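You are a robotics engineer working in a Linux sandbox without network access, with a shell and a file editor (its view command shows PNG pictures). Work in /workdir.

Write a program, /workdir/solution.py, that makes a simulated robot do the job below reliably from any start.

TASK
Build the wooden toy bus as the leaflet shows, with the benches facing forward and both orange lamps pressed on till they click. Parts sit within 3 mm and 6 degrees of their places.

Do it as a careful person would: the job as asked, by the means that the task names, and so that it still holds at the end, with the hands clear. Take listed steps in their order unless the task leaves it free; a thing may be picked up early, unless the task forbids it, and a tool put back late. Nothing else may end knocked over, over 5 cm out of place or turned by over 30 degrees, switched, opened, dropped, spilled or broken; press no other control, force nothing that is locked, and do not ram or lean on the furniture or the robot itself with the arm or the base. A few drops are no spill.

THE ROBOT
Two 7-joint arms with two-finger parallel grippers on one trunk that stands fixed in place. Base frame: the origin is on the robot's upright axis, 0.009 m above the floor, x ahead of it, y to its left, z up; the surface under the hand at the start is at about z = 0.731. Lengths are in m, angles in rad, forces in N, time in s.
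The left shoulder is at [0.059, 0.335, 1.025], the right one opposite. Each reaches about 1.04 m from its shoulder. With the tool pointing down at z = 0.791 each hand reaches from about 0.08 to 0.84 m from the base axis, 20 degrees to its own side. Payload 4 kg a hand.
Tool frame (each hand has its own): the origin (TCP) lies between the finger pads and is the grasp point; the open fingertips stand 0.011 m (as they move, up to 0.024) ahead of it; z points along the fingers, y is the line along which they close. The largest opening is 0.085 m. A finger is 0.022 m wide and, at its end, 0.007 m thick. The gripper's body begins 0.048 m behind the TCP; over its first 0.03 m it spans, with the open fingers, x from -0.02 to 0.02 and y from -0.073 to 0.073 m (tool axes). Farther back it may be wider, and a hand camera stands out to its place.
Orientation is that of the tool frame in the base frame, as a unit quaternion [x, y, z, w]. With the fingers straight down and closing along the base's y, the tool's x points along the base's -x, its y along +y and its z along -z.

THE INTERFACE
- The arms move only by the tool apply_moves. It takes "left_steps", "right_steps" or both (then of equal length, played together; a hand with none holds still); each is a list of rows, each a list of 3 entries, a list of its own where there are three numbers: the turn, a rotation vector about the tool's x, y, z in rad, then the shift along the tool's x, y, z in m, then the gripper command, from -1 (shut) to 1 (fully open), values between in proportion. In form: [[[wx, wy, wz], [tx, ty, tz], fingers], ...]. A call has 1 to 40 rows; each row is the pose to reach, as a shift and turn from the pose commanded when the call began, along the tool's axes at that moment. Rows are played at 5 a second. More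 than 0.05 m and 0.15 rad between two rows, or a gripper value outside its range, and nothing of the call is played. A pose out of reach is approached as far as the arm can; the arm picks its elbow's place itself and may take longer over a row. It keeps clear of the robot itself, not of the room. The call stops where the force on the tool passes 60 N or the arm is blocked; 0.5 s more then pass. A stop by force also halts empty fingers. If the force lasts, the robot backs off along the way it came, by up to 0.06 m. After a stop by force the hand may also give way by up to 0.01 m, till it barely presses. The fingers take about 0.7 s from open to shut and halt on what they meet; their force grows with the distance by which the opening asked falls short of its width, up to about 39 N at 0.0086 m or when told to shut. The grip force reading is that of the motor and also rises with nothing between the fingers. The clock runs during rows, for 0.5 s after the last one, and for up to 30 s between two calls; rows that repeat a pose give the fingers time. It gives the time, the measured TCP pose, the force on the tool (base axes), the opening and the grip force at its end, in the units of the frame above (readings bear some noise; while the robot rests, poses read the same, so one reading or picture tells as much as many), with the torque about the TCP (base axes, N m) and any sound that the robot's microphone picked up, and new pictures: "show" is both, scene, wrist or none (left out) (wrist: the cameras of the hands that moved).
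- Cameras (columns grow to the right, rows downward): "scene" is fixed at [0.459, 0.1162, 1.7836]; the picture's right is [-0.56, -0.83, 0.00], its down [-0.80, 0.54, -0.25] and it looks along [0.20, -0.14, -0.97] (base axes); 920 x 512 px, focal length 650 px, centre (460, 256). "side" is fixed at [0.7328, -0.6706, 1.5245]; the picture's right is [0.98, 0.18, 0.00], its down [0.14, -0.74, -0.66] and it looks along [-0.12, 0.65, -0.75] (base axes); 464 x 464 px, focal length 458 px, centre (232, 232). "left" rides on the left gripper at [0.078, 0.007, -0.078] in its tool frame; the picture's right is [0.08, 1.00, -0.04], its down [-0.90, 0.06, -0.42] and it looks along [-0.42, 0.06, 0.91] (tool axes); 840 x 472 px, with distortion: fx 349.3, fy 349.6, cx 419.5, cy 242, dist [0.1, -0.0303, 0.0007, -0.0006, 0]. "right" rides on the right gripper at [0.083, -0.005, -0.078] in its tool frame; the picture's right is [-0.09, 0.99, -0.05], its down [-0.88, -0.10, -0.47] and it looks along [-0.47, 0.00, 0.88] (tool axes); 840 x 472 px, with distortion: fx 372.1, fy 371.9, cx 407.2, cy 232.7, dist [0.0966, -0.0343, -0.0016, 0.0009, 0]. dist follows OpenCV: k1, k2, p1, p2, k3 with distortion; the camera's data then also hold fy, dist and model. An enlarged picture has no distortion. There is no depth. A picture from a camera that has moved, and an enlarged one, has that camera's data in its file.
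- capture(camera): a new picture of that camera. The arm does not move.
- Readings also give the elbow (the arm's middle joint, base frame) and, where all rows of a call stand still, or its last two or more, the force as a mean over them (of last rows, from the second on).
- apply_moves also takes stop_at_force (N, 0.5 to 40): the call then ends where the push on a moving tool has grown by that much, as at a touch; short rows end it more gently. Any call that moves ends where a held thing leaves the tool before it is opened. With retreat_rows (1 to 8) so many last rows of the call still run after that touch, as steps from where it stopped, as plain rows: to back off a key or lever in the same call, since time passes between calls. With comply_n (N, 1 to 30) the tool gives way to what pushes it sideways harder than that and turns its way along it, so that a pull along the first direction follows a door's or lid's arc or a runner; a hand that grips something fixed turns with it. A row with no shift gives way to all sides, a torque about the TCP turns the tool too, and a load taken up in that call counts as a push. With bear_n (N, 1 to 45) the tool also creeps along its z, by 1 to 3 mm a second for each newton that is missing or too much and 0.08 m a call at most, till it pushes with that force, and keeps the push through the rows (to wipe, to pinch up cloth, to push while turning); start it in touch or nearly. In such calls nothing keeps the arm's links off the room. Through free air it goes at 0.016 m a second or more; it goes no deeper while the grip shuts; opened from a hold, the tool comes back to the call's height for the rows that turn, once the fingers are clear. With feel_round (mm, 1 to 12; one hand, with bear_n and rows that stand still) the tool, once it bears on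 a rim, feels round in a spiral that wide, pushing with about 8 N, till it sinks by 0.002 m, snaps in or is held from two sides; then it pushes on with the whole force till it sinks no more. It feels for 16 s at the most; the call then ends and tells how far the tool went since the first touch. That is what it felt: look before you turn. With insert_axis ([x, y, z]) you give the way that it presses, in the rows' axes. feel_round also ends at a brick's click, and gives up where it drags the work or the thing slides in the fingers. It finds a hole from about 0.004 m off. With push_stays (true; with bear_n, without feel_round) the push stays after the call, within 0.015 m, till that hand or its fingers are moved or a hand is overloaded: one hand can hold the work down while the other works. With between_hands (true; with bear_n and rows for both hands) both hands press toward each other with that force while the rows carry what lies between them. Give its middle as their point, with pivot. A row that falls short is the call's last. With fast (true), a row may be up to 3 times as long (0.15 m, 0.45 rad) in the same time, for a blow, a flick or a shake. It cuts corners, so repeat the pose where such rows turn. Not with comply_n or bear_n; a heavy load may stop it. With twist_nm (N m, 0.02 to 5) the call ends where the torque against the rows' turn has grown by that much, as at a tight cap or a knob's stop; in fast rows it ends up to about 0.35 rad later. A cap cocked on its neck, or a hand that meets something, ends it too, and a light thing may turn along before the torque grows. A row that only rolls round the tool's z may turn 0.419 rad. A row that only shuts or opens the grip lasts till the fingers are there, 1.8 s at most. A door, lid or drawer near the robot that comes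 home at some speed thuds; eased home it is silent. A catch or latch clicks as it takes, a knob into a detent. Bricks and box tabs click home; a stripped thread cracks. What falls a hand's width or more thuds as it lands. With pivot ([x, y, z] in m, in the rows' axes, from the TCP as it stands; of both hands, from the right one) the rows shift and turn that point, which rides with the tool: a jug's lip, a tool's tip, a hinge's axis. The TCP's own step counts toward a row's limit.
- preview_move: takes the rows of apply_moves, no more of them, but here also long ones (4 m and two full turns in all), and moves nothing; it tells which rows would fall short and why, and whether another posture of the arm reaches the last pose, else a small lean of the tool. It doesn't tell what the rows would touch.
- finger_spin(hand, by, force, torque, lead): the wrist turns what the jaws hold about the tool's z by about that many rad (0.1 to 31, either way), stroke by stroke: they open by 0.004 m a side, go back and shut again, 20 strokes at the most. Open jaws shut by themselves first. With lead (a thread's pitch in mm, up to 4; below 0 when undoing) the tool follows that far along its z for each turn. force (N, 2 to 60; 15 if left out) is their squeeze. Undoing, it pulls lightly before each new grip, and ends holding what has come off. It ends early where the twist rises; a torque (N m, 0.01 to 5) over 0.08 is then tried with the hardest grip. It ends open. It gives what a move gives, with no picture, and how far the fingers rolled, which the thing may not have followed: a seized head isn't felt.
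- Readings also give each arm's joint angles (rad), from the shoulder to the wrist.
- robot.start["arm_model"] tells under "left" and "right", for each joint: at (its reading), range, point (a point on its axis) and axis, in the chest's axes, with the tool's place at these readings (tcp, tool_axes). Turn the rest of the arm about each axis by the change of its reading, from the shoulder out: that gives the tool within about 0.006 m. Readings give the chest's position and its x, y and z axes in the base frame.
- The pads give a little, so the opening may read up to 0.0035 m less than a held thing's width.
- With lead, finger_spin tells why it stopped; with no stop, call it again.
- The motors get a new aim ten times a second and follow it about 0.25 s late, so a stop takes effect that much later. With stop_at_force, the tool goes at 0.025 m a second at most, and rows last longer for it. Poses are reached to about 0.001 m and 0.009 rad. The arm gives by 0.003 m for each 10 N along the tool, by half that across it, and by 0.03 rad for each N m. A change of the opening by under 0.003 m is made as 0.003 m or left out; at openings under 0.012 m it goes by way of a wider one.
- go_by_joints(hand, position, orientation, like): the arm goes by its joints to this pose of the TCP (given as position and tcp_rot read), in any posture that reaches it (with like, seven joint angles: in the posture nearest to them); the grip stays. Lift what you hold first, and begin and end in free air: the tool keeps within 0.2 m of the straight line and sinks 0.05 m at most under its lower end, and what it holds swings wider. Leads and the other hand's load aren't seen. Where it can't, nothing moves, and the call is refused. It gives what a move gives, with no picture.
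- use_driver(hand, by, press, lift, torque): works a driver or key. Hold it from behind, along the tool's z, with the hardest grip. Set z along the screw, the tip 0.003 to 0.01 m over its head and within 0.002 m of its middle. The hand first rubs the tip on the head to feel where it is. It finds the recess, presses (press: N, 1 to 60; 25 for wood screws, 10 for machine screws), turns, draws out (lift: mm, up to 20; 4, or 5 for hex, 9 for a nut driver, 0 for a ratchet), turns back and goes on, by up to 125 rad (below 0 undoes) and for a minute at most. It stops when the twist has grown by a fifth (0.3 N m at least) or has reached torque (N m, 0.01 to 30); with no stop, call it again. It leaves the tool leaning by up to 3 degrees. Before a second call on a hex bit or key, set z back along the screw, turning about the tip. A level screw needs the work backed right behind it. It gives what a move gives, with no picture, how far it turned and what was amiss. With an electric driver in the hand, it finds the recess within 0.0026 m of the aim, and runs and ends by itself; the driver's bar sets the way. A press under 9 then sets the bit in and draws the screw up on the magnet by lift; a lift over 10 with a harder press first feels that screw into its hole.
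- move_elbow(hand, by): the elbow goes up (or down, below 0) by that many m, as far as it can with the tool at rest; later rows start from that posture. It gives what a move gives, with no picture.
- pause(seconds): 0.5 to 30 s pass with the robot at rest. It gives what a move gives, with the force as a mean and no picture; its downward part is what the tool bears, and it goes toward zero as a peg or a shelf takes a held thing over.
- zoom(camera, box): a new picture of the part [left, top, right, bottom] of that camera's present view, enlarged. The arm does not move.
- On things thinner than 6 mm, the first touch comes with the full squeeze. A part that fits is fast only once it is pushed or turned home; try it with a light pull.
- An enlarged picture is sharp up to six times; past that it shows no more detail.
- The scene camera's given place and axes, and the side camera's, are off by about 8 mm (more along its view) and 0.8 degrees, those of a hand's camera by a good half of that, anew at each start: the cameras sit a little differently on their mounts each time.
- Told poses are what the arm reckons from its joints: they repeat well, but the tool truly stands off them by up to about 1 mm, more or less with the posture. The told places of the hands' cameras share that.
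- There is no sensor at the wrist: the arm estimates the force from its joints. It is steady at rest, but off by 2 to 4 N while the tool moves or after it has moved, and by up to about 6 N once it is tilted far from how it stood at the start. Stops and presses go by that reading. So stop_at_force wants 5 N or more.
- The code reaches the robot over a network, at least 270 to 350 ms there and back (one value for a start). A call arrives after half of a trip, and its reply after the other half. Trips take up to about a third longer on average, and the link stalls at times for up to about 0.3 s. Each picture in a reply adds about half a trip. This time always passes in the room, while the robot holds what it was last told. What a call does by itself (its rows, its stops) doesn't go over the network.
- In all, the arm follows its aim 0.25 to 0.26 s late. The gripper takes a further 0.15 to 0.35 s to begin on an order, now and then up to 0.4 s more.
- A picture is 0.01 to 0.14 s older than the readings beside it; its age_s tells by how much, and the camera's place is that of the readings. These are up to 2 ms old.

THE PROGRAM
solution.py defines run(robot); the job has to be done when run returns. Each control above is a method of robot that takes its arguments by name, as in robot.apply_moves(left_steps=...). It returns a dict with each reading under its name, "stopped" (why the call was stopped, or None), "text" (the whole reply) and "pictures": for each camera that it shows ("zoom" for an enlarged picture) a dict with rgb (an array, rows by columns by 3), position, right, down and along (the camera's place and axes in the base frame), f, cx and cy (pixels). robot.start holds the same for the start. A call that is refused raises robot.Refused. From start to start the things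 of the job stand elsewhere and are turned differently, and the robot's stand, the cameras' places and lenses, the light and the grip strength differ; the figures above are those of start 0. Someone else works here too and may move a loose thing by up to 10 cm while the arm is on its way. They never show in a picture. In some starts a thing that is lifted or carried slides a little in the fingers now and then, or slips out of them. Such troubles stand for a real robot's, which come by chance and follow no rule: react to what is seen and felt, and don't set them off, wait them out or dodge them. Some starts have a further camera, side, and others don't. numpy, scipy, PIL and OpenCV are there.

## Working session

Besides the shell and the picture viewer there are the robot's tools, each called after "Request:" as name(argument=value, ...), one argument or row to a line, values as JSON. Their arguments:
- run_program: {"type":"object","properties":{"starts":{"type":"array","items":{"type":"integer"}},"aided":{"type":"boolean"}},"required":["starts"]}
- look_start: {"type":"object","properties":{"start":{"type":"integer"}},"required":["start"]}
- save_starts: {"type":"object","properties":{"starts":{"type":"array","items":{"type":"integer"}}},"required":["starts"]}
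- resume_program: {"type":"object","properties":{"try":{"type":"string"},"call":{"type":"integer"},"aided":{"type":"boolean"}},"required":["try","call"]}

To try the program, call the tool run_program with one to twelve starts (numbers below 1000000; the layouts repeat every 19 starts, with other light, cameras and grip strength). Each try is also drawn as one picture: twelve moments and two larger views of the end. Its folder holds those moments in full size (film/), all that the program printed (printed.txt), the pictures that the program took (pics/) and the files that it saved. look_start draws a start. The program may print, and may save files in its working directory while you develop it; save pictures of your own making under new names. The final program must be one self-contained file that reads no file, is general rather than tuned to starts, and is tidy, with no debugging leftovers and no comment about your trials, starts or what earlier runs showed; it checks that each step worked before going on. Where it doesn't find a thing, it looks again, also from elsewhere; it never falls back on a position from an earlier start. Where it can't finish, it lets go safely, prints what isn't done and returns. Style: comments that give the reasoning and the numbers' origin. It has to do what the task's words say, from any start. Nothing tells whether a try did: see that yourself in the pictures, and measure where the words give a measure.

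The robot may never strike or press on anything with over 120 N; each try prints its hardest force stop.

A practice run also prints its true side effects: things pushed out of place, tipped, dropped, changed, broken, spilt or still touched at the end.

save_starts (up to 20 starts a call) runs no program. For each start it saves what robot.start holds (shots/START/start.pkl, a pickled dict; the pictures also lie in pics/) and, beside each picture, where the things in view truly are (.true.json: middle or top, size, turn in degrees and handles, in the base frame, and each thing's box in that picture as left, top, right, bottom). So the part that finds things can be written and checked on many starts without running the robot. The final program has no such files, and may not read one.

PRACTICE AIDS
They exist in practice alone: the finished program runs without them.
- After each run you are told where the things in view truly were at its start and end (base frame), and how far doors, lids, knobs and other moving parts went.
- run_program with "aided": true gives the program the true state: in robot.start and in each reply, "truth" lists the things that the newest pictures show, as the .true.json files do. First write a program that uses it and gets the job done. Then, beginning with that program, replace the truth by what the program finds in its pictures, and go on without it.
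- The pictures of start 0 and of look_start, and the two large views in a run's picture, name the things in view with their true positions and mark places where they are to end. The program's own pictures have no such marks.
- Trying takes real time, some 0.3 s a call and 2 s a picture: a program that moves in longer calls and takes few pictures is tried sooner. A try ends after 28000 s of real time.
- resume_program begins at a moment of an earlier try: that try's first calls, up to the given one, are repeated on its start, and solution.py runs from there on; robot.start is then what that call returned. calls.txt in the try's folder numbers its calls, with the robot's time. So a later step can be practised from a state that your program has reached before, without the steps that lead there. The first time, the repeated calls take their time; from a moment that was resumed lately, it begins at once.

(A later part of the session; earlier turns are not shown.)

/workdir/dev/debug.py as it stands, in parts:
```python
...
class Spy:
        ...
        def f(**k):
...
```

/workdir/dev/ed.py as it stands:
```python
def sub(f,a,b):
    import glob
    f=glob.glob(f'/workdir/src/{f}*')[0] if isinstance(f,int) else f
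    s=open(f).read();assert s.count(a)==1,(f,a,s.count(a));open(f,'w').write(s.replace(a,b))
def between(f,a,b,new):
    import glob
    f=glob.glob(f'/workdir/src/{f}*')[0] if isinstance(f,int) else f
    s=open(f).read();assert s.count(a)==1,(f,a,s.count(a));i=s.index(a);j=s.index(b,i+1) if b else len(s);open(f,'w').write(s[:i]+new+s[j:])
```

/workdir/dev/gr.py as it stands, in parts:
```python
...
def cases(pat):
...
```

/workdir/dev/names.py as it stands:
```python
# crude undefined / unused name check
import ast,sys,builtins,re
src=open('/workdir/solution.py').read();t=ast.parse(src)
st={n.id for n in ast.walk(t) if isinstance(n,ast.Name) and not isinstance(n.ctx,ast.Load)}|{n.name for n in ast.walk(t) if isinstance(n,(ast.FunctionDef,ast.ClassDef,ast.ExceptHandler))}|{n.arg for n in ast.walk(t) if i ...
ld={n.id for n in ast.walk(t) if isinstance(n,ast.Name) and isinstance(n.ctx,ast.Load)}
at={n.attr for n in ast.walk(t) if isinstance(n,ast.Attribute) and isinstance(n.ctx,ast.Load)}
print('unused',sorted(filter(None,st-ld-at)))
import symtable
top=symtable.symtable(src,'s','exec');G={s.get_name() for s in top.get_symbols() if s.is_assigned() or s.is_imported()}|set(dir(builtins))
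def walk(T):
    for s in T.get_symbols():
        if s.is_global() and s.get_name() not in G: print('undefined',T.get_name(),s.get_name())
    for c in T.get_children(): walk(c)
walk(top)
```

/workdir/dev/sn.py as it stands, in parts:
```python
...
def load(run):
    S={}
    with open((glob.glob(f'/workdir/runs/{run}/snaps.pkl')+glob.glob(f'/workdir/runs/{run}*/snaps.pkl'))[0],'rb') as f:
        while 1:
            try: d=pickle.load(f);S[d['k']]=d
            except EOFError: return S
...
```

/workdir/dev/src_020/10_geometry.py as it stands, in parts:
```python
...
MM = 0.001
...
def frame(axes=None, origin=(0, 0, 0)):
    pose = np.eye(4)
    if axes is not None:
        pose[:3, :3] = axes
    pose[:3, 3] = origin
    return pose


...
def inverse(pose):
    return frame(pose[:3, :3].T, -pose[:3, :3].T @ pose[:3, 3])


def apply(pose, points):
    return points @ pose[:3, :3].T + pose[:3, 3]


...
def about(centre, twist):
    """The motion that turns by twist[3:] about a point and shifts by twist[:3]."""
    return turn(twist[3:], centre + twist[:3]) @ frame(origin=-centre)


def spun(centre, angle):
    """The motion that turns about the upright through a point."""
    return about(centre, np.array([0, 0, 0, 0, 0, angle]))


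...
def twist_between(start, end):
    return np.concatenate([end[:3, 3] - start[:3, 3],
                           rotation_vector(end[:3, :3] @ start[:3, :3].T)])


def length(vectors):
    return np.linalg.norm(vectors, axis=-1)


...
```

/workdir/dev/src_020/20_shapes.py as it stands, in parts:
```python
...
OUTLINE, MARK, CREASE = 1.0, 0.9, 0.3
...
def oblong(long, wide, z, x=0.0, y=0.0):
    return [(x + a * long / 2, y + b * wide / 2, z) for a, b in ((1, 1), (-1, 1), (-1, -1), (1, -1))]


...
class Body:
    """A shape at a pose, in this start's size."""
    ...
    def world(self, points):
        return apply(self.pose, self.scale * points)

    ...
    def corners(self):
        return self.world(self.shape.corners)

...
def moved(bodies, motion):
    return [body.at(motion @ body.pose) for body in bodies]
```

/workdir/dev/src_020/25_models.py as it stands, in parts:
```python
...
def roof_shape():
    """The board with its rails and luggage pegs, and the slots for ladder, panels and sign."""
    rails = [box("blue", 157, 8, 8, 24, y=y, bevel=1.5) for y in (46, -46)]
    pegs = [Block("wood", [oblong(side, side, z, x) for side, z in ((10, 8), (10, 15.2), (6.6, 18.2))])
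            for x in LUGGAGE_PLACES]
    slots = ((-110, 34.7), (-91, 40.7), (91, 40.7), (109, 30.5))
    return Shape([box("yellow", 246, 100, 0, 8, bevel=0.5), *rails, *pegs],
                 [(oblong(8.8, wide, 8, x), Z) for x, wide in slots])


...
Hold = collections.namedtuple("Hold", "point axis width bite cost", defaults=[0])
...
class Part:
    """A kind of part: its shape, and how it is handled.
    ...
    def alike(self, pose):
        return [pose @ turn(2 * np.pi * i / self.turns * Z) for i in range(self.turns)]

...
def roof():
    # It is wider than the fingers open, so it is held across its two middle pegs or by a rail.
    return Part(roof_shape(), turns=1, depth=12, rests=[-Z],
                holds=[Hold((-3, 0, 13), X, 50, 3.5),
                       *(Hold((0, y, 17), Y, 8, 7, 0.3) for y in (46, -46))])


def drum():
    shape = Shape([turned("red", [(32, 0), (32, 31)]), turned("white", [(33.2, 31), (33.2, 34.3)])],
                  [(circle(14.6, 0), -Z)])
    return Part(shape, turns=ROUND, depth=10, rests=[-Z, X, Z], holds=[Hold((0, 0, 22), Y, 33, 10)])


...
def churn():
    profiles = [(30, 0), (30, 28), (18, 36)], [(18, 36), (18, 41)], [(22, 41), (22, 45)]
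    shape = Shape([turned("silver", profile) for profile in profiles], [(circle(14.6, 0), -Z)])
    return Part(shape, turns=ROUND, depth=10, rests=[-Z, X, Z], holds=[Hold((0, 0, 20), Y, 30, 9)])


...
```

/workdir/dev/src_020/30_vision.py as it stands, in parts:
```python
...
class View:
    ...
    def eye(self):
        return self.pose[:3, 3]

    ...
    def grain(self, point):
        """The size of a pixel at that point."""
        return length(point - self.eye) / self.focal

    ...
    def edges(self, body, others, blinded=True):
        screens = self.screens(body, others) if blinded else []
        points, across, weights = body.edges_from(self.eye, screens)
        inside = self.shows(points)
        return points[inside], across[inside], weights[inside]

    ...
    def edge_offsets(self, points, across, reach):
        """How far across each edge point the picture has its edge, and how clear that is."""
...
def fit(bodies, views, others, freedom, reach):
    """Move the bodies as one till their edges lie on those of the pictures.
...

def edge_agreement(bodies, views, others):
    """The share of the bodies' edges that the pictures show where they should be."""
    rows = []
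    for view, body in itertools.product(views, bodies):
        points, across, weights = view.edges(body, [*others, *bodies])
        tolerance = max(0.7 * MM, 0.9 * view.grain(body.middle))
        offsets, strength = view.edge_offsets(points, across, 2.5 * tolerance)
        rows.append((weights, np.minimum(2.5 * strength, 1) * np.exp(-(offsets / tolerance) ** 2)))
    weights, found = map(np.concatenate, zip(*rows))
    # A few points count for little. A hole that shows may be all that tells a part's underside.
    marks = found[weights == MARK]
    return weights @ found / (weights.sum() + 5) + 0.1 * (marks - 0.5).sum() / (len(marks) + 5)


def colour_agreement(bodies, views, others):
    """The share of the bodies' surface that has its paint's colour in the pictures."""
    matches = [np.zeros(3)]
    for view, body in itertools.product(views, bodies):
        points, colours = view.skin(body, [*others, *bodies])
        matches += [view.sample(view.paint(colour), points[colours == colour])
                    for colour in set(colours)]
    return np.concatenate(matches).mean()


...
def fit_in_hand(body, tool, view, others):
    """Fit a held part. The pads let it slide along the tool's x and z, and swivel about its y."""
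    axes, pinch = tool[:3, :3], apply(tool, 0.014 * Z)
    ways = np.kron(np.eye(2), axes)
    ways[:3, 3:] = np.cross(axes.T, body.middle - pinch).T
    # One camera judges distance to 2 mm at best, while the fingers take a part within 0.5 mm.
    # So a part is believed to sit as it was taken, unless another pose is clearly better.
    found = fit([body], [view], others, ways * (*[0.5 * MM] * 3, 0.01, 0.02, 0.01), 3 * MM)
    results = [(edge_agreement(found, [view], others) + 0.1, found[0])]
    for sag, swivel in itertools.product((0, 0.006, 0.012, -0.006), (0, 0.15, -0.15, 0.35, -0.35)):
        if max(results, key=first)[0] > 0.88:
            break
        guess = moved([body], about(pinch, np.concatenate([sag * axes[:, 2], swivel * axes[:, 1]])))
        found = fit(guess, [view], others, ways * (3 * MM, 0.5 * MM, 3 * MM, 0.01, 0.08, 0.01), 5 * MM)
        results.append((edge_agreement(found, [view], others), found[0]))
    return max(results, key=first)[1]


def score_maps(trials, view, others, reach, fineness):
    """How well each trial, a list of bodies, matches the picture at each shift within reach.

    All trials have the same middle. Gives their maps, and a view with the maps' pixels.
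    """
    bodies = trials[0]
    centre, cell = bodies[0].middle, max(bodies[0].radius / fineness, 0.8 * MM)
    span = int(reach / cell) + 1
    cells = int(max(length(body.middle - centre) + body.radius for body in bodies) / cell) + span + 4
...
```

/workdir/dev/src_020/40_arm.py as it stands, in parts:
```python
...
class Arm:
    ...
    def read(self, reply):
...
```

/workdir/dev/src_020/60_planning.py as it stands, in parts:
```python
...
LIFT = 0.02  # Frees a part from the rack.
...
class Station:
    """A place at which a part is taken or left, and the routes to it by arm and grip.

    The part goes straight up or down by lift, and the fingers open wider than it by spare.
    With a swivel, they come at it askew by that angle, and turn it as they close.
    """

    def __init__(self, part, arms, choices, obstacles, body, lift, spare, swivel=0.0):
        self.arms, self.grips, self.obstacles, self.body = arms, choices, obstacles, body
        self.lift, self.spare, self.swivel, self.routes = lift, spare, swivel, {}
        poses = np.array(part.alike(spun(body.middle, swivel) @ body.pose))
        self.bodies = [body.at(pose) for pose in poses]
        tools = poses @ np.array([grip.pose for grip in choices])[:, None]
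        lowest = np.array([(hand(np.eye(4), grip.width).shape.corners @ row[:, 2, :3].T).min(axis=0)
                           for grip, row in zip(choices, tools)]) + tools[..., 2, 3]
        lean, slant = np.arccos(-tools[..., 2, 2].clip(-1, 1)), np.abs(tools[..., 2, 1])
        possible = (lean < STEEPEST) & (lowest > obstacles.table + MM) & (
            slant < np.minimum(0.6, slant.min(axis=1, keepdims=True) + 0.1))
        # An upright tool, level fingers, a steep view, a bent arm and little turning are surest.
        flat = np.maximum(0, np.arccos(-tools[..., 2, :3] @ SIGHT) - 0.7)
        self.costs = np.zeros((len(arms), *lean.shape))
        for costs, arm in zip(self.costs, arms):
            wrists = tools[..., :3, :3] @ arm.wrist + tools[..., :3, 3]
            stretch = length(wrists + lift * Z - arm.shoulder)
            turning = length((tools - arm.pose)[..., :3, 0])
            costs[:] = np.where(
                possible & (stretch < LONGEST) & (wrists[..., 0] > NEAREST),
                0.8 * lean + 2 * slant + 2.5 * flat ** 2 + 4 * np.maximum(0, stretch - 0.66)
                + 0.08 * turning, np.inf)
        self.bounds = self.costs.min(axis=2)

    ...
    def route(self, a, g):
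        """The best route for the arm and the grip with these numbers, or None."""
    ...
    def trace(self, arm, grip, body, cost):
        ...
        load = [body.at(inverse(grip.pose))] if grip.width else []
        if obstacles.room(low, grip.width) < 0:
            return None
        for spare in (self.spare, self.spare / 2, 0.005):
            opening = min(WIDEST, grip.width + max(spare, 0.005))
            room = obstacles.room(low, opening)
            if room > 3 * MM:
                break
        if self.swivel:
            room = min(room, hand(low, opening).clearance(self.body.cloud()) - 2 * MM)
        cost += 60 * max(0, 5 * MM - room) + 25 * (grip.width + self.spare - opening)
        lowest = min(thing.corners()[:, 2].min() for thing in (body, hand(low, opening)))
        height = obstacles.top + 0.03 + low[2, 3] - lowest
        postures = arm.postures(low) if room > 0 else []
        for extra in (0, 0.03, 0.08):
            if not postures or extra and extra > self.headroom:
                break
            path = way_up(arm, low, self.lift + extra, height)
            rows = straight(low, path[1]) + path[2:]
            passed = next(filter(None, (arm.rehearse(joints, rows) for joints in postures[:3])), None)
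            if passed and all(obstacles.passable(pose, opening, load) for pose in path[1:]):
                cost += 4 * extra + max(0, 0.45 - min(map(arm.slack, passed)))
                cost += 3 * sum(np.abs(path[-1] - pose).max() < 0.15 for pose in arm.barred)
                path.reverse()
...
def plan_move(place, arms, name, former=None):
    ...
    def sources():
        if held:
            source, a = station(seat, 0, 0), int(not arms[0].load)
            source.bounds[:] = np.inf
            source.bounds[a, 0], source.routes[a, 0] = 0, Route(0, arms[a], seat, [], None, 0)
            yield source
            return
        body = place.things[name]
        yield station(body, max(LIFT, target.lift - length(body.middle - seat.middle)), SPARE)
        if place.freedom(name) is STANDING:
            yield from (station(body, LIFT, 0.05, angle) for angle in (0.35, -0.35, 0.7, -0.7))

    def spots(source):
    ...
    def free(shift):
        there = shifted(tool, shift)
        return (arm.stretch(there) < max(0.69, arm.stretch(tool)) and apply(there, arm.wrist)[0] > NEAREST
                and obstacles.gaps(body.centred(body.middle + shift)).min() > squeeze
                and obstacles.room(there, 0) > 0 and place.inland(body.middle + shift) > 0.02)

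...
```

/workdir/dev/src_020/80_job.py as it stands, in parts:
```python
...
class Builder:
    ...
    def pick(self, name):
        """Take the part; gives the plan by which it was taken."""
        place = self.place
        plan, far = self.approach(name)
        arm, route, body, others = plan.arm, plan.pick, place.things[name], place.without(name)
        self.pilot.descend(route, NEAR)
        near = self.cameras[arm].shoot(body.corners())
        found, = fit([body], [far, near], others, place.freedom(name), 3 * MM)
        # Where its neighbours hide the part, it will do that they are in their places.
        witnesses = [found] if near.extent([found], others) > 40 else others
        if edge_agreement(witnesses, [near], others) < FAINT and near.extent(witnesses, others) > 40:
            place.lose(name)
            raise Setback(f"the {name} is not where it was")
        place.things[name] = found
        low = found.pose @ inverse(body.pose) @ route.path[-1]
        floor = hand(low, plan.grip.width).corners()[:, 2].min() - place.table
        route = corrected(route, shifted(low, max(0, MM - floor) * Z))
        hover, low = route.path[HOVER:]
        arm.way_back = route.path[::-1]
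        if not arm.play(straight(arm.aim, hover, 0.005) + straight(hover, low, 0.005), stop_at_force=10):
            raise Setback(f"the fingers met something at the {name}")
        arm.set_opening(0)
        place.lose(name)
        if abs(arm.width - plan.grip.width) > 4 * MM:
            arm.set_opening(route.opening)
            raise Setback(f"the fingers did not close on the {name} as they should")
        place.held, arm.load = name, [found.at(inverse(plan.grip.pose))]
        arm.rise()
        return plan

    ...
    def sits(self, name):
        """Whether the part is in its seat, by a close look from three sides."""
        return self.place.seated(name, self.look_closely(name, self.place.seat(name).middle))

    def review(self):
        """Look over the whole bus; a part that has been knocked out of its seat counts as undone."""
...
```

View /tmp/o.png

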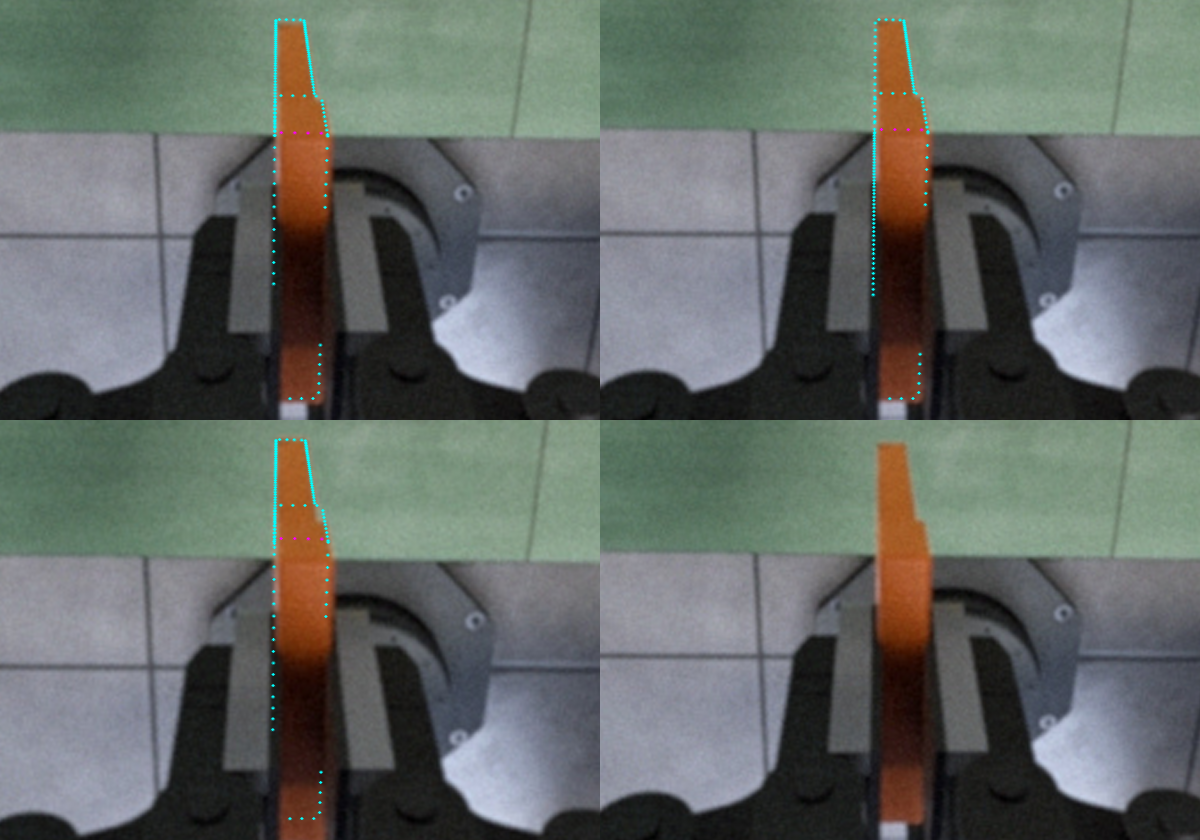

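```bash
cd /workdir && sed -n '/^class Shape/,$p' src/20_shapes.py
```

```text
class Shape:
    """Blocks, and marks (slots, holes, print) as pairs of outline and face normal."""

    def __init__(self, blocks, marks=(), spacing=2 * MM):
        self.blocks = blocks
        self.corners = np.vstack([block.corners for block in blocks])
        self.middle = (self.corners.min(axis=0) + self.corners.max(axis=0)) / 2
        self.radius = length(self.corners - self.middle).max()

        lines = [(edge, block.bevel, block.colour) for block in blocks for edge in block.edges]
        for outline, normal in marks:
            outline = np.array(outline) * MM
            lines += [((a, b, normal, normal), 0.0, "")
                      for a, b in zip(outline, np.roll(outline, 1, axis=0))]
        self.lines, bevels, colours = map(np.array, zip(*lines))
        shares = [midpoints(length(b - a) / spacing) for a, b, _, _ in self.lines]
        line = np.repeat(np.arange(len(lines)), [len(share) for share in shares])
        a, b, left, right = self.lines[line].transpose(1, 0, 2)
        points = a + np.concatenate(shares)[:, None] * (b - a)
        # Where two blocks join there is no edge to be seen.
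        free = np.minimum(self.distance(points + MM * (0.5 * left - 0.1 * right)),
                          self.distance(points + MM * (0.5 * right - 0.1 * left))) > 0
        self.line = line[free]
        self.edges = np.stack([points, unit(b - a), left, right])[:, free]
        self.bevels, self.edge_colours = bevels[self.line], colours[self.line]

        patches = [(row, block.colour) for block in blocks for row in block.surface(2 * spacing)]
        rows, colours = map(np.array, zip(*patches))
        free = self.distance(rows[:, 0] + 0.3 * MM * rows[:, 1]) > 0
        self.cloud = np.vstack([rows[free, 0], self.edges[0, ::2], self.corners])
        for outline, normal in marks:  # Inside a mark, the paint does not show.
            free &= Block("", [np.add(outline, way * normal) for way in (1, -1)]).distance(rows[:, 0]) > 0
        self.skin, self.skin_normals, self.skin_colours = rows[free, 0], rows[free, 1], colours[free]

    def distance(self, points):
        return np.min([block.distance(points) for block in self.blocks], axis=0)


class Body:
    """A shape at a pose, in this start's size."""

    def __init__(self, shape, pose, scale=1.0):
        self.shape, self.pose, self.scale = shape, pose, scale
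        self.middle = self.world(shape.middle)
        self.radius = scale * shape.radius

    def at(self, pose):
        return Body(self.shape, pose, self.scale)

    def centred(self, point, spin=np.eye(4)):
        """The body with its middle at the point, and turned about it."""
        return self.at(frame(spin[:3, :3], point) @ shifted(self.pose, -self.middle))

    def world(self, points):
        return apply(self.pose, self.scale * points)

    def local(self, points):
        return apply(inverse(self.pose), points) / self.scale

    def corners(self):
        return self.world(self.shape.corners)

    def cloud(self):
        return self.world(self.shape.cloud)

    def clearance(self, points):
        """How near the points come, up to 0.03 m."""
        points = self.local(points[length(points - self.middle) < self.radius + 0.03])
        return self.scale * min(
            block.distance(points[length(points - block.middle) < block.radius + 0.03])
            .min(initial=0.03) for block in self.shape.blocks)

    def hides(self, points, eye):
        hidden = np.zeros(len(points), bool)
        near = length(np.cross(self.middle - points, unit(eye - points))) < self.radius
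        if near.any():
            points, eye = self.local(points[near]), self.local(eye)
            hidden[near] = np.any([block.hides(points, eye) for block in self.shape.blocks], axis=0)
        return hidden

    def in_sight(self, points, eye, others):
        return ~np.any([body.hides(points, eye) for body in {self, *others}], axis=0)

    def may_hide(self, body, eye):
        towards, mine = body.middle - eye, self.middle - eye
        nearest = towards * np.clip(mine @ towards / (towards @ towards), 0, 1)
        return length(mine - nearest) < self.radius + body.radius

    def skin_from(self, eye, others=()):
        """Up to 300 points of the surface to be seen from the eye, and their colours."""
        shape = self.shape
        facing = (unit(self.local(eye) - shape.skin) * shape.skin_normals).sum(axis=1)
        index = np.flatnonzero(facing > 0.3)
        index = index[(midpoints(min(300, len(index))) * len(index)).astype(int)]
        points = self.world(shape.skin[index] + 0.3 * MM * shape.skin_normals[index])
        seen = self.in_sight(points, eye, others)
        return points[seen], shape.skin_colours[index[seen]]

    def edges_from(self, eye, others=()):
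        """The edge points to be seen from the eye.

        Gives their places, the outward direction across each as the eye sees it, and their weights.
        """
        shape = self.shape
        points, along, left, right = shape.edges
        sight = unit(self.local(eye) - points)
        facing = np.array([(sight * side).sum(axis=1) for side in (left, right)])
        bend = (left * right).sum(axis=1)
        outline = facing[0] * facing[1] < 0
        mark = shape.edge_colours == ""
        inner = (facing.min(axis=0) > 0.15) & (mark | (bend < 0.9))
        index = np.flatnonzero(outline | inner)
        outward = unit(left + right)
        lifted = self.world(points[index] + 0.3 * MM * outward[index])
        index = index[self.in_sight(lifted, eye, others)]
        outward, bevel = outward[index], shape.bevels[index, None]
        across = unit(np.cross(along[index], sight[index]))
        across[(across * outward).sum(axis=1) < 0] *= -1
        core = points[index] - bevel * outward * np.sqrt(2 / (1 + bend[index, None]))
        places = core + bevel * np.where(outline[index, None], across, outward)
        weights = np.select([mark, outline], [MARK, OUTLINE], CREASE)[index]
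        return self.world(places), across @ self.pose[:3, :3].T, weights


def moved(bodies, motion):
    return [body.at(motion @ body.pose) for body in bodies]
```

```bash
cd /workdir && cat > dev/gr2.py <<'E'
from gr import *
import collections
part=int(sys.argv[1]);rng=np.random.default_rng(part);N=collections.Counter();OUT=[]
def feats(b,view,others,y):
    p,a,w=view.edges(b,[*others,b]);tol=max(.7*MM,.9*view.grain(b.middle));o,s=view.edge_offsets(p,a,2.5*tol)
    return np.float32([w,np.minimum(2.5*s,1)*np.exp(-(o/tol)**2),1-(a@y)**2]),colour_agreement([b],[view],others)
for tag,view,body,res,tool,others,t in cases(('020_start*','01[789]_start*')[part]):
    ax=np.abs(tool[:3,1]@body.pose[:3,:3]).argmax();key=res.name.split()[-1]+'xyz'[ax]
    if tag.endswith('400:169'): res=Body(body.shape,body.pose,body.scale)
    elif length(t[:3])>.0015 or length(t[3:])>.03: continue
    N[key]+=1
    if N[key]>(12 if key in('ladderx','signx') else 4): continue
    axes, pinch = tool[:3, :3], apply(tool, 0.014 * Z)
    for kind,(dx,dz,sw) in enumerate(((0,0,0),(rng.normal()*.001,rng.uniform(.003,.007),0),(0,rng.uniform(.008,.014),0),(rng.normal()*.001,rng.uniform(0,.005),rng.choice([-1,1])*rng.uniform(.06,.3)))):
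        body,=moved([res],inverse(about(pinch,np.r_[dx*axes[:,0]+dz*axes[:,2],sw*axes[:,1]])))
        ways = np.kron(np.eye(2), axes);ways[:3, 3:] = np.cross(axes.T, body.middle - pinch).T
        R=fit([body], [view], others, ways * (*[0.5 * MM] * 3, 0.01, 0.02, 0.01), 3 * MM)
        for sag, swivel in itertools.product((0, 0.006, 0.012, -0.006), (0, 0.15, -0.15, 0.35, -0.35)):
            guess = moved([body], about(pinch, np.concatenate([sag * axes[:, 2], swivel * axes[:, 1]])))
            R+=fit(guess, [view], others, ways * (3 * MM, 0.5 * MM, 3 * MM, 0.01, 0.08, 0.01), 5 * MM)
        foot=res.shape.corners[:,2].min()*Z
        OUT.append((tag,key,kind,[feats(b,view,others,axes[:,1]) for b in R],[np.r_[(b.world(foot)-res.world(foot))@res.pose[:3,:3],length(twist_between(b.pose,res.pose)[3:])] for b in R],
          [np.r_[(apply(b.pose@inverse(body.pose),pinch)-pinch)@axes,twist_between(body.pose,b.pose)[3:]@axes[:,1]] for b in R]))
    pickle.dump(OUT,open(f'/tmp/gr{part}.pkl','wb'))
print(N)
E
(timeout 560 python3 dev/gr2.py 0 & timeout 560 python3 dev/gr2.py 1; wait); grep -n "^MARK\|OUTLINE" src/20_shapes.py | head -2
```

```text
Counter({'benchx': 47, 'lampy': 29, 'windscreenx': 12, 'grilley': 11, 'panelx': 11, 'drumy': 11, 'trunky': 11, 'churny': 11, 'bonnety': 10, 'baley': 10, 'roofx': 9, 'ladderx': 8, 'signx': 7, 'lampz': 6, 'signy': 4, 'laddery': 3, 'trunkx': 2, 'benchy': 2})
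Counter({'benchx': 92, 'lampy': 68, 'trunky': 26, 'drumy': 25, 'grilley': 23, 'churny': 22, 'baley': 21, 'windscreenx': 18, 'roofx': 18, 'bonnety': 18, 'panelx': 17, 'ladderx': 13, 'lampz': 12, 'signy': 10, 'signx': 10, 'laddery': 8, 'benchy': 6, 'windscreeny': 5, 'bonnetx': 5, 'roofy': 4, 'panely': 4, 'benchz': 4, 'balex': 2, 'grillex': 1})
7:OUTLINE, MARK, CREASE = 1.0, 0.9, 0.3
213:        weights = np.select([mark, outline], [MARK, OUTLINE], CREASE)[index]
```

```bash
cd /workdir && cat > dev/gr3.py <<'E'
import pickle,numpy as np,collections,itertools
D=pickle.load(open('/tmp/gr0.pkl','rb'))+pickle.load(open('/tmp/gr1.pkl','rb'))
def score(f,base,prior,norm=0):
    (w,g,i),c=f;m=g[np.isclose(w,.9)];w=w*(base+(1-base)*i)
    return w@g/(max(w.sum(),norm)+prior)+.1*(m-.5).sum()/(len(m)+5)
def ev(base,prior,bonus,stop,ext,pen=0,show=False):
    bad=collections.Counter();L=[]
    for tag,key,kind,F,E,M in D:
        W=[(f[0][0]*(base+(1-base)*f[0][2])).sum() for f in F]
        S=np.array([score(f,base,prior,ext*W[0]) for f in F]);S[0]+=bonus
        S-=pen*np.array([abs(m[3])/.35+max(0,-m[2])/.006+abs(m[0])/.012 for m in M])
        k=next((i for i in range(21) if S[:i+1].max()>stop),20);j=S[:k+1].argmax();e=E[j]
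        if np.hypot(*e[:2])>.0025 or e[3]>.06 or abs(e[2])>.004: bad[kind]+=1;L.append((kind,key,tag))
    print(base,prior,bonus,stop,ext,pen,[bad[k] for k in range(4)],len(D)//4,[l[1:] for l in L if l[0]==0],collections.Counter((k,n) for k,n,_ in L) if show else '')
ev(1,5,.1,.88,0,0,True)
ev(1,5,.1,.88,1)
ev(1,5,.1,2,1)
ev(1,5,.1,2,1,.05)
for base,prior in((.2,3),(.1,3),(.03,2)):
  for bonus in (.1,.15):
    for stop in (.88,2): ev(base,prior,bonus,stop,1,.05)
ev(.1,3,.1,2,1,.05,True)
E
python3 dev/gr3.py
```

```text
1 5 0.1 0.88 0 0 [1, 23, 21, 41] 179 [('ladderx', '020:400:169')] Counter({(3, 'ladderx'): 11, (3, 'signx'): 10, (3, 'lampz'): 8, (1, 'ladderx'): 8, (2, 'ladderx'): 8, (2, 'lampz'): 7, (1, 'lampz'): 6, (3, 'panelx'): 3, (1, 'signx'): 3, (3, 'bonnetx'): 3, (3, 'signy'): 2, (1, 'panelx'): 2, (2, 'panelx'): 2, (2, 'signx'): 2, (3, 'lampy'): 1, (0, 'ladderx'): 1, (1, 'signy'): 1, (2, 'signy'): 1, (1, 'windscreenx'): 1, (2, 'windscreenx'): 1, (3, 'trunky'): 1, (1, 'balex'): 1, (1, 'windscreeny'): 1, (3, 'windscreeny'): 1, (3, 'benchz'): 1})
1 5 0.1 0.88 1 0 [1, 26, 20, 37] 179 [('ladderx', '020:400:169')] 
1 5 0.1 2 1 0 [1, 27, 19, 37] 179 [('ladderx', '020:400:169')] 
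1 5 0.1 2 1 0.05 [1, 19, 8, 40] 179 [('ladderx', '020:400:169')] 
0.2 3 0.1 0.88 1 0.05 [2, 12, 4, 39] 179 [('signx', '020:406:180'), ('panelx', '017:310:93')] 
0.2 3 0.1 2 1 0.05 [2, 12, 4, 39] 179 [('signx', '020:406:180'), ('panelx', '017:310:93')] 
0.2 3 0.15 0.88 1 0.05 [0, 13, 5, 42] 179 [] 
0.2 3 0.15 2 1 0.05 [0, 14, 5, 41] 179 [] 
0.1 3 0.1 0.88 1 0.05 [4, 18, 6, 42] 179 [('signx', '020:406:180'), ('signx', '020:411:191'), ('panelx', '017:310:93'), ('signx', '017:311:148')] 
0.1 3 0.1 2 1 0.05 [4, 18, 6, 41] 179 [('signx', '020:406:180'), ('signx', '020:411:191'), ('panelx', '017:310:93'), ('signx', '017:311:148')] 
0.1 3 0.15 0.88 1 0.05 [2, 18, 6, 44] 179 [('signx', '020:406:180'), ('signx', '020:411:191')] 
0.1 3 0.15 2 1 0.05 [2, 19, 6, 43] 179 [('signx', '020:406:180'), ('signx', '020:411:191')] 
0.03 2 0.1 0.88 1 0.05 [6, 21, 11, 48] 179 [('signx', '020:403:186'), ('signx', '020:406:180'), ('signx', '020:411:191'), ('panelx', '017:310:93'), ('signx', '017:311:148'), ('signx', '017:317:144')] 
0.03 2 0.1 2 1 0.05 [6, 22, 12, 46] 179 [('signx', '020:403:186'), ('signx', '020:406:180'), ('signx', '020:411:191'), ('panelx', '017:310:93'), ('signx', '017:311:148'), ('signx', '017:317:144')] 
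0.03 2 0.15 0.88 1 0.05 [5, 22, 11, 49] 179 [('signx', '020:406:180'), ('signx', '020:411:191'), ('panelx', '017:310:93'), ('signx', '017:311:148'), ('signx', '017:317:144')] 
0.03 2 0.15 2 1 0.05 [5, 23, 12, 47] 179 [('signx', '020:406:180'), ('signx', '020:411:191'), ('panelx', '017:310:93'), ('signx', '017:311:148'), ('signx', '017:317:144')] 
0.1 3 0.1 2 1 0.05 [4, 18, 6, 41] 179 [('signx', '020:406:180'), ('signx', '020:411:191'), ('panelx', '017:310:93'), ('signx', '017:311:148')] Counter({(3, 'signx'): 12, (3, 'lampz'): 8, (1, 'signx'): 8, (3, 'ladderx'): 6, (2, 'signx'): 4, (1, 'lampz'): 3, (3, 'panelx'): 3, (0, 'signx'): 3, (3, 'benchz'): 2, (3, 'bonnetx'): 2, (3, 'lampy'): 1, (1, 'signy'): 1, (2, 'signy'): 1, (3, 'signy'): 1, (1, 'windscreenx'): 1, (3, 'windscreenx'): 1, (3, 'benchx'): 1, (0, 'panelx'): 1, (1, 'panelx'): 1, (2, 'panelx'): 1, (3, 'grillex'): 1, (1, 'balex'): 1, (3, 'balex'): 1, (3, 'windscreeny'): 1, (1, 'benchy'): 1, (3, 'benchy'): 1, (1, 'ladderx'): 1, (1, 'benchz'): 1})
```

```bash
cd /workdir && python3 - <<'E'
s=open('dev/gr3.py').read()
s=s[:s.index('ev(1,5,.1,.88,0,0,True)')].replace("abs(m[3])/.35+max(0,-m[2])/.006+abs(m[0])/.012","min(1,abs(m[3])/SW+max(0,-m[2])/.006+abs(m[0])/.012)")
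s+='''
for SW in (.08,.2):
 for base,prior in((1,5),(.4,4),(.25,3)):
  for bonus,pen in ((.1,.1),(.1,.15),(.07,.12)):
    print(SW,end=' ');ev(base,prior,bonus,.88,0,pen)
SW=.1;ev(1,5,.1,.88,0,.12,True);ev(.4,4,.1,.88,0,.12,True);ev(.4,4,.1,.88,1,.12)
'''
exec(s)
E
```

```text
0.08 1 5 0.1 0.88 0 0.1 [0, 11, 4, 48] 179 [] 
0.08 1 5 0.1 0.88 0 0.15 [0, 11, 4, 58] 179 [] 
0.08 1 5 0.07 0.88 0 0.12 [1, 9, 1, 49] 179 [('ladderx', '020:400:169')] 
0.08 0.4 4 0.1 0.88 0 0.1 [0, 5, 2, 45] 179 [] 
0.08 0.4 4 0.1 0.88 0 0.15 [0, 5, 1, 51] 179 [] 
0.08 0.4 4 0.07 0.88 0 0.12 [0, 3, 1, 46] 179 [] 
0.08 0.25 3 0.1 0.88 0 0.1 [0, 5, 3, 47] 179 [] 
0.08 0.25 3 0.1 0.88 0 0.15 [0, 4, 1, 50] 179 [] 
0.08 0.25 3 0.07 0.88 0 0.12 [0, 5, 1, 49] 179 [] 
0.2 1 5 0.1 0.88 0 0.1 [1, 12, 6, 45] 179 [('ladderx', '020:400:169')] 
0.2 1 5 0.1 0.88 0 0.15 [1, 11, 4, 51] 179 [('ladderx', '020:400:169')] 
0.2 1 5 0.07 0.88 0 0.12 [1, 7, 2, 45] 179 [('ladderx', '020:400:169')] 
0.2 0.4 4 0.1 0.88 0 0.1 [0, 8, 4, 42] 179 [] 
0.2 0.4 4 0.1 0.88 0 0.15 [0, 8, 2, 46] 179 [] 
0.2 0.4 4 0.07 0.88 0 0.12 [0, 7, 3, 43] 179 [] 
0.2 0.25 3 0.1 0.88 0 0.1 [0, 8, 4, 41] 179 [] 
0.2 0.25 3 0.1 0.88 0 0.15 [0, 5, 2, 45] 179 [] 
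0.2 0.25 3 0.07 0.88 0 0.12 [1, 8, 3, 42] 179 [('panelx', '017:310:93')] 
1 5 0.1 0.88 0 0.12 [0, 11, 4, 49] 179 [] Counter({(3, 'signx'): 16, (3, 'ladderx'): 10, (3, 'lampz'): 8, (1, 'ladderx'): 5, (3, 'panelx'): 4, (3, 'bonnetx'): 3, (2, 'ladderx'): 2, (3, 'signy'): 2, (1, 'panelx'): 2, (1, 'signx'): 2, (3, 'lampy'): 1, (2, 'panelx'): 1, (1, 'windscreenx'): 1, (2, 'windscreenx'): 1, (3, 'windscreenx'): 1, (1, 'lampz'): 1, (3, 'trunky'): 1, (3, 'windscreeny'): 1, (3, 'benchz'): 1, (3, 'benchy'): 1})
0.4 4 0.1 0.88 0 0.12 [0, 5, 1, 48] 179 [] Counter({(3, 'signx'): 14, (3, 'lampz'): 8, (3, 'ladderx'): 8, (3, 'panelx'): 4, (3, 'bonnetx'): 4, (3, 'signy'): 3, (1, 'signx'): 2, (3, 'lampy'): 1, (2, 'ladderx'): 1, (1, 'windscreenx'): 1, (1, 'lampz'): 1, (3, 'trunky'): 1, (1, 'ladderx'): 1, (3, 'grillex'): 1, (3, 'windscreeny'): 1, (3, 'benchz'): 1, (3, 'balex'): 1, (3, 'benchy'): 1})
0.4 4 0.1 0.88 1 0.12 [0, 6, 1, 53] 179 [] 
```

```bash
cd /workdir && cat > /tmp/e.py <<'E'
exec(open('dev/ed.py').read())
between(30,'''def edge_agreement(bodies, views, others):''','''def colour_agreement''','''def edge_agreement(bodies, views, others, known=0 * Y):
    """The share of the bodies' edges that the pictures show where they should be.

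    Edges count less where they only tell the place along a direction in which it is known.
    """
    rows = []
    for view, body in itertools.product(views, bodies):
        points, across, kinds = view.edges(body, [*others, *bodies])
        tolerance = max(0.7 * MM, 0.9 * view.grain(body.middle))
        offsets, strength = view.edge_offsets(points, across, 2.5 * tolerance)
        rows.append((kinds, kinds * (1 - 0.6 * (across @ known) ** 2),
                     np.minimum(2.5 * strength, 1) * np.exp(-(offsets / tolerance) ** 2)))
    kinds, weights, found = map(np.concatenate, zip(*rows))
    # A few points count for little. A hole that shows may be all that tells a part's underside.
    marks = found[kinds == MARK]
    return weights @ found / (weights.sum() + 5) + 0.1 * (marks - 0.5).sum() / (len(marks) + 5)


''')
between(30,'''    # One camera judges distance to 2 mm at best''','''def score_maps''','''
    def rated(found):
        # Seen edge on, a thin part fits many poses, of which a slide toward the tips is likeliest.
        across, _, down = (apply(found.pose @ inverse(body.pose), pinch) - pinch) @ axes
        oddness = (length(twist_between(body.pose, found.pose)[3:]) / 0.1
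                   + abs(across) / 0.012 + max(0, -down) / 0.006)
        return edge_agreement([found], [view], others, axes[:, 1]) - 0.12 * min(1, oddness)

    # One camera judges distance to 2 mm at best, while the fingers take a part within 0.5 mm.
    # So a part is believed to sit as it was taken, unless another pose is clearly better.
    found, = fit([body], [view], others, ways * (*[0.5 * MM] * 3, 0.01, 0.02, 0.01), 3 * MM)
    results = [(rated(found) + 0.1, found)]
    for swivel, sag in itertools.product((0, 0.15, -0.15, 0.35, -0.35), (0, 0.006, 0.012, -0.006)):
        if max(results, key=first)[0] > 0.88:
            break
        guess = moved([body], about(pinch, np.concatenate([sag * axes[:, 2], swivel * axes[:, 1]])))
        found, = fit(guess, [view], others, ways * (3 * MM, 0.5 * MM, 3 * MM, 0.01, 0.08, 0.01), 5 * MM)
        results.append((rated(found), found))
    return max(results, key=first)[1]


''')
between(25,'''    # It is wider than the fingers open, so it is held''','''def drum''','''    # It is wider than the fingers open, so it is held by a rail. The two middle pegs are the
    # second choice, as they give the pads a mere 6 mm to hold on to.
    return Part(roof_shape(), turns=1, depth=12, rests=[-Z],
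                holds=[*(Hold((0, y, 17), Y, 8, 7) for y in (46, -46)), Hold((-3, 0, 13), X, 50, 3.5, 1.2)])


''')
sub(25,'''rests=[-Z, X, Z], holds=[Hold((0, 0, 20), Y, 30, 9)])''','''rests=[-Z, X, Z], holds=[Hold((0, 0, 19), Y, 30, 12)])''')
E
python3 /tmp/e.py
cat dev/pr.py; (timeout 550 python3 dev/pr.py 'roof|churn' 0 1 2 3 4 5 6 7 8 9 & timeout 550 python3 dev/pr.py 'roof|churn' 10 11 12 13 14 15 16 17 18; wait)
```

```text
# planner on all rests, at open places
from pl import *
from scipy.spatial.transform import Rotation
for s in map(int,sys.argv[2:]):
    w,arms=world(s);rng=np.random.default_rng(s);out=[]
    for n in SEATS:
        if n in w.things and re.search(sys.argv[1],n):
            part=PARTS[n];home=w.things[n].middle;o=[]
            for rest in part.rests:
                spot=next(free_spots(w,part,Obstacles(w,n),home));b=part.lying(rest,w.table,w.scale)
                w.things[n]=b.at(turn(rng.uniform(0,6.3)*Z,(*spot,0))@b.pose);t=time.time();c=''
                for i in range(5):
                    P=plan_move(w,arms,n)
                    if not P: c+='X';break
                    c+=P.arm.side[0]
                    if P.final: break
                    w.things[n]=P.put.body
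                o.append(c+(f'{time.time()-t:.0f}' if time.time()-t>10 else ''))
            out.append(n.split()[0]+' '+','.join(o))
        w.things[n]=w.seat(n)
    print(s,round(w.scale,2),' | '.join(out),flush=True)
10 0.94 roof l | churn r,r,lr
0 0.95 roof r | churn r,r,rr
11 0.92 roof l | churn r,r,rr
1 0.95 roof r | churn r,r,rr
12 0.97 roof r | churn r,r,lr
2 0.98 roof r | churn r,r,lr
13 0.97 roof l | churn r,r,rr
14 0.95 roof l | churn r,r,rr
3 0.92 roof r | churn r,rl,rr
15 0.98 roof r | churn r,r,rr
4 1.0 roof r | churn r,rr,rr
5 0.94 roof r | churn r,l,lr
16 0.93 roof r | churn r,rl,rr
6 0.93 roof r | churn r,r,rr
17 0.94 roof l | churn l,r,lr
18 0.93 roof r | churn r,r,lr
7 1.0 roof r | churn r,lr,lr
8 0.99 roof l | churn r,r,lr
9 0.95 roof l | churn l,r,rr
```

```bash
cd /workdir && cat > /tmp/e.py <<'E'
exec(open('dev/ed.py').read())
between(25,'''    # It is wider than the fingers open, so it is held''','''def drum''','''    # It is wider than the fingers open, so it is held by a rail. The two middle pegs come second,
    # as they give the pads a mere 6 mm to hold on to. The board's corners serve to turn it over.
    holds = [*(Hold((0, y, 17), Y, 8, 7) for y in (46, -46)), Hold((-3, 0, 13), X, 50, 3.5, 1.2),
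             *(Hold((x, y, 4), Z, 8, 5, 1.5) for x in (98, -98) for y in (45, -45))]
    return Part(roof_shape(), turns=1, depth=12, rests=[-Z, Z, Y, -Y], holds=holds)


''')
sub(25,'''[(oblong(8.8, wide, 8, x), Z) for x, wide in slots])''','''[(oblong(8.8, wide, 4 + 4 * way, x), way * Z) for x, wide in slots for way in (1, -1)])''')
sub(60,'''    With a swivel, they come at it askew by that angle, and turn it as they close.
''','''    If a swung pose is given, they come at it askew, and turn it into that pose as they close.
''')
sub(60,'lift, spare, swivel=0.0):','lift, spare, swung=None):')
sub(60,'''        self.lift, self.spare, self.swivel, self.routes = lift, spare, swivel, {}
        poses = np.array(part.alike(spun(body.middle, swivel) @ body.pose))
''','''        self.lift, self.spare, self.askew, self.routes = lift, spare, swung is not None, {}
        poses = np.array(part.alike(swung if self.askew else body.pose))
''')
sub(60,'if self.swivel:','if self.askew:')
sub(60,'''if not postures or extra and extra > self.headroom:''','''if not postures or extra and (not self.lift or extra > self.headroom):''')
sub(60,'''            yield from (station(body, LIFT, 0.05, angle) for angle in (0.35, -0.35, 0.7, -0.7))
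''','''            for angle in (0.35, -0.35, 0.7, -0.7):
                yield station(body, LIFT, 0.05, spun(body.middle, angle) @ body.pose)
        if name == "roof":
            # Overturned, it stands 16 mm high on its rails. At 55 degrees to the board, one finger
            # gets under its edge and the other over it; as they lift, it swings into line with them.
            for side, off in itertools.product((1, -1), (0.01, 0.011)):
                tilt = about(MM * (50 * side * Y + 8 * Z), np.array([0, 0, 0, -0.96 * side, 0, 0]))
                yield station(body, 0, 0.027, body.pose @ tilt @ frame(origin=-off * Z))
''')
sub(80,'''        if abs(arm.width - plan.grip.width) > 4 * MM:
''','''        # A part that is scooped up holds the fingers apart until it hangs free.
        scooped = length(twist_between(body.pose, route.body.pose)[3:5]) > 0.5 and name == "roof"
        if not -4 * MM < arm.width - plan.grip.width < (0.025 if scooped else 4 * MM):
''')
sub(80,'''length(twist_between(body.pose, route.body.pose)[3:5]) > 0.5 and name == "roof"''','''np.allclose(hover, low)''')
E
python3 /tmp/e.py; (timeout 550 python3 dev/pr.py 'roof' 0 1 2 3 4 5 6 7 8 9 & timeout 550 python3 dev/pr.py 'roof' 10 11 12 13 14 15 16 17 18; wait); sed -n 1,45p src/40_arm.py
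```

```text
0 0.95 roof r,lll,rl,rll
10 0.94 roof l,lll,ll,rlll
1 0.95 roof r,rr,l,rrr
11 0.92 roof l,rrr,rl,lll
12 0.97 roof r,rrrr,r,rrr
2 0.98 roof r,llll,rl,rllll
13 0.97 roof l,lll,ll,rrlr
3 0.92 roof r,rrr,lrr,rr
14 0.95 roof l,lll,rl,ll
4 1.0 roof r,rrr,rr,rrr
15 0.98 roof r,rr,r,rrr
5 0.94 roof r,rr,rr,lrrr
16 0.93 roof r,rr,l,lr
6 0.93 roof r,rrr,r,rrr
17 0.94 roof l,lll,lr,lll
7 1.0 roof r,lrrrr,rl,lrrrr
18 0.93 roof r,ll,r,rll
8 0.99 roof l,lll,r,rl
9 0.95 roof l,lll,ll,ll
# ---------------------------------------------------------------------------
# The arms
# ---------------------------------------------------------------------------

WIDEST = 0.085
EMPTY = 0.004  # No part is thinner than 7 mm.
NEAREST = 0.25  # A wrist keeps this far ahead, as the robot's chest ends at x = 0.15.


class Arm:
    """One arm: its kinematics, its latest readings and its moves."""

    def __init__(self, robot, side):
        self.robot, self.side = robot, side
        start = robot.start
        model = start["arm_model"][side]
        chest = frame(np.array(start["chest axes"]).T, start["chest position"])
        self.reference = np.array(model["at"])
        self.limits = np.array(model["range"])
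        self.limits[3, 0] = 0.2  # A straighter elbow adds under 4 mm of reach, and jerks.
        self.limits[5, 0] = 0.05  # A wrist bent backward comes round again only in a wide swing.
        self.points = apply(chest, np.array(model["point"]))
        self.axes = unit(np.array(model["axis"]) @ chest[:3, :3].T)
        self.tool = chest @ frame(np.array(model["tool_axes"]).T, model["tcp"])
        self.shoulder = self.points[1]
        self.wrist = apply(inverse(self.tool), self.points[5])
        self.opening = WIDEST
        self.parked = False
        self.way_back = []
        self.barred = []  # Poses to which no way was found.
        self.load = []
        self.clicked = False
        self.read(start)
        self.aim, self.readings = self.pose, 1

    def read(self, reply):
        side = self.side
        self.reply = reply
        self.pose = frame(Rotation.from_quat(reply[side + "_tcp_rot"]).as_matrix(),
                          reply[side + "_position"])
        self.joints = np.array(reply[side + "_joint angles"])
        self.width = reply[side + "_grip_width"]
        self.clicked |= bool(re.search("heard:.*(snap|click)", reply["text"]))

    def forward(self, joints):
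```

```bash
cd /workdir && ls && wc -l src/*.py && cat mk.sh && python3 dev/names.py; awk 'length>106{print FILENAME": "FNR": "length}' src/*.py
```

```text
dev
mk.sh
mont.py
pics
runs
shots
solution.py
src
start0
tr.py
   147 src/10_geometry.py
   220 src/20_shapes.py
   252 src/25_models.py
   379 src/30_vision.py
    97 src/35_cameras.py
   167 src/40_arm.py
   327 src/50_workplace.py
   334 src/60_planning.py
    94 src/70_motion.py
   477 src/80_job.py
  2494 total
#!/bin/sh
cd /workdir; if [ "$1" = final ]; then cat src/*.py > solution.py; else cat src/*.py dev/debug.py dev/hooks.py $@ > solution.py; fi; python3 -c "import ast;ast.parse(open('solution.py').read())"
unused ['_', '__getattr__', 'fb', 'os', 'pl']
src/60_planning.py: 143: 107
```

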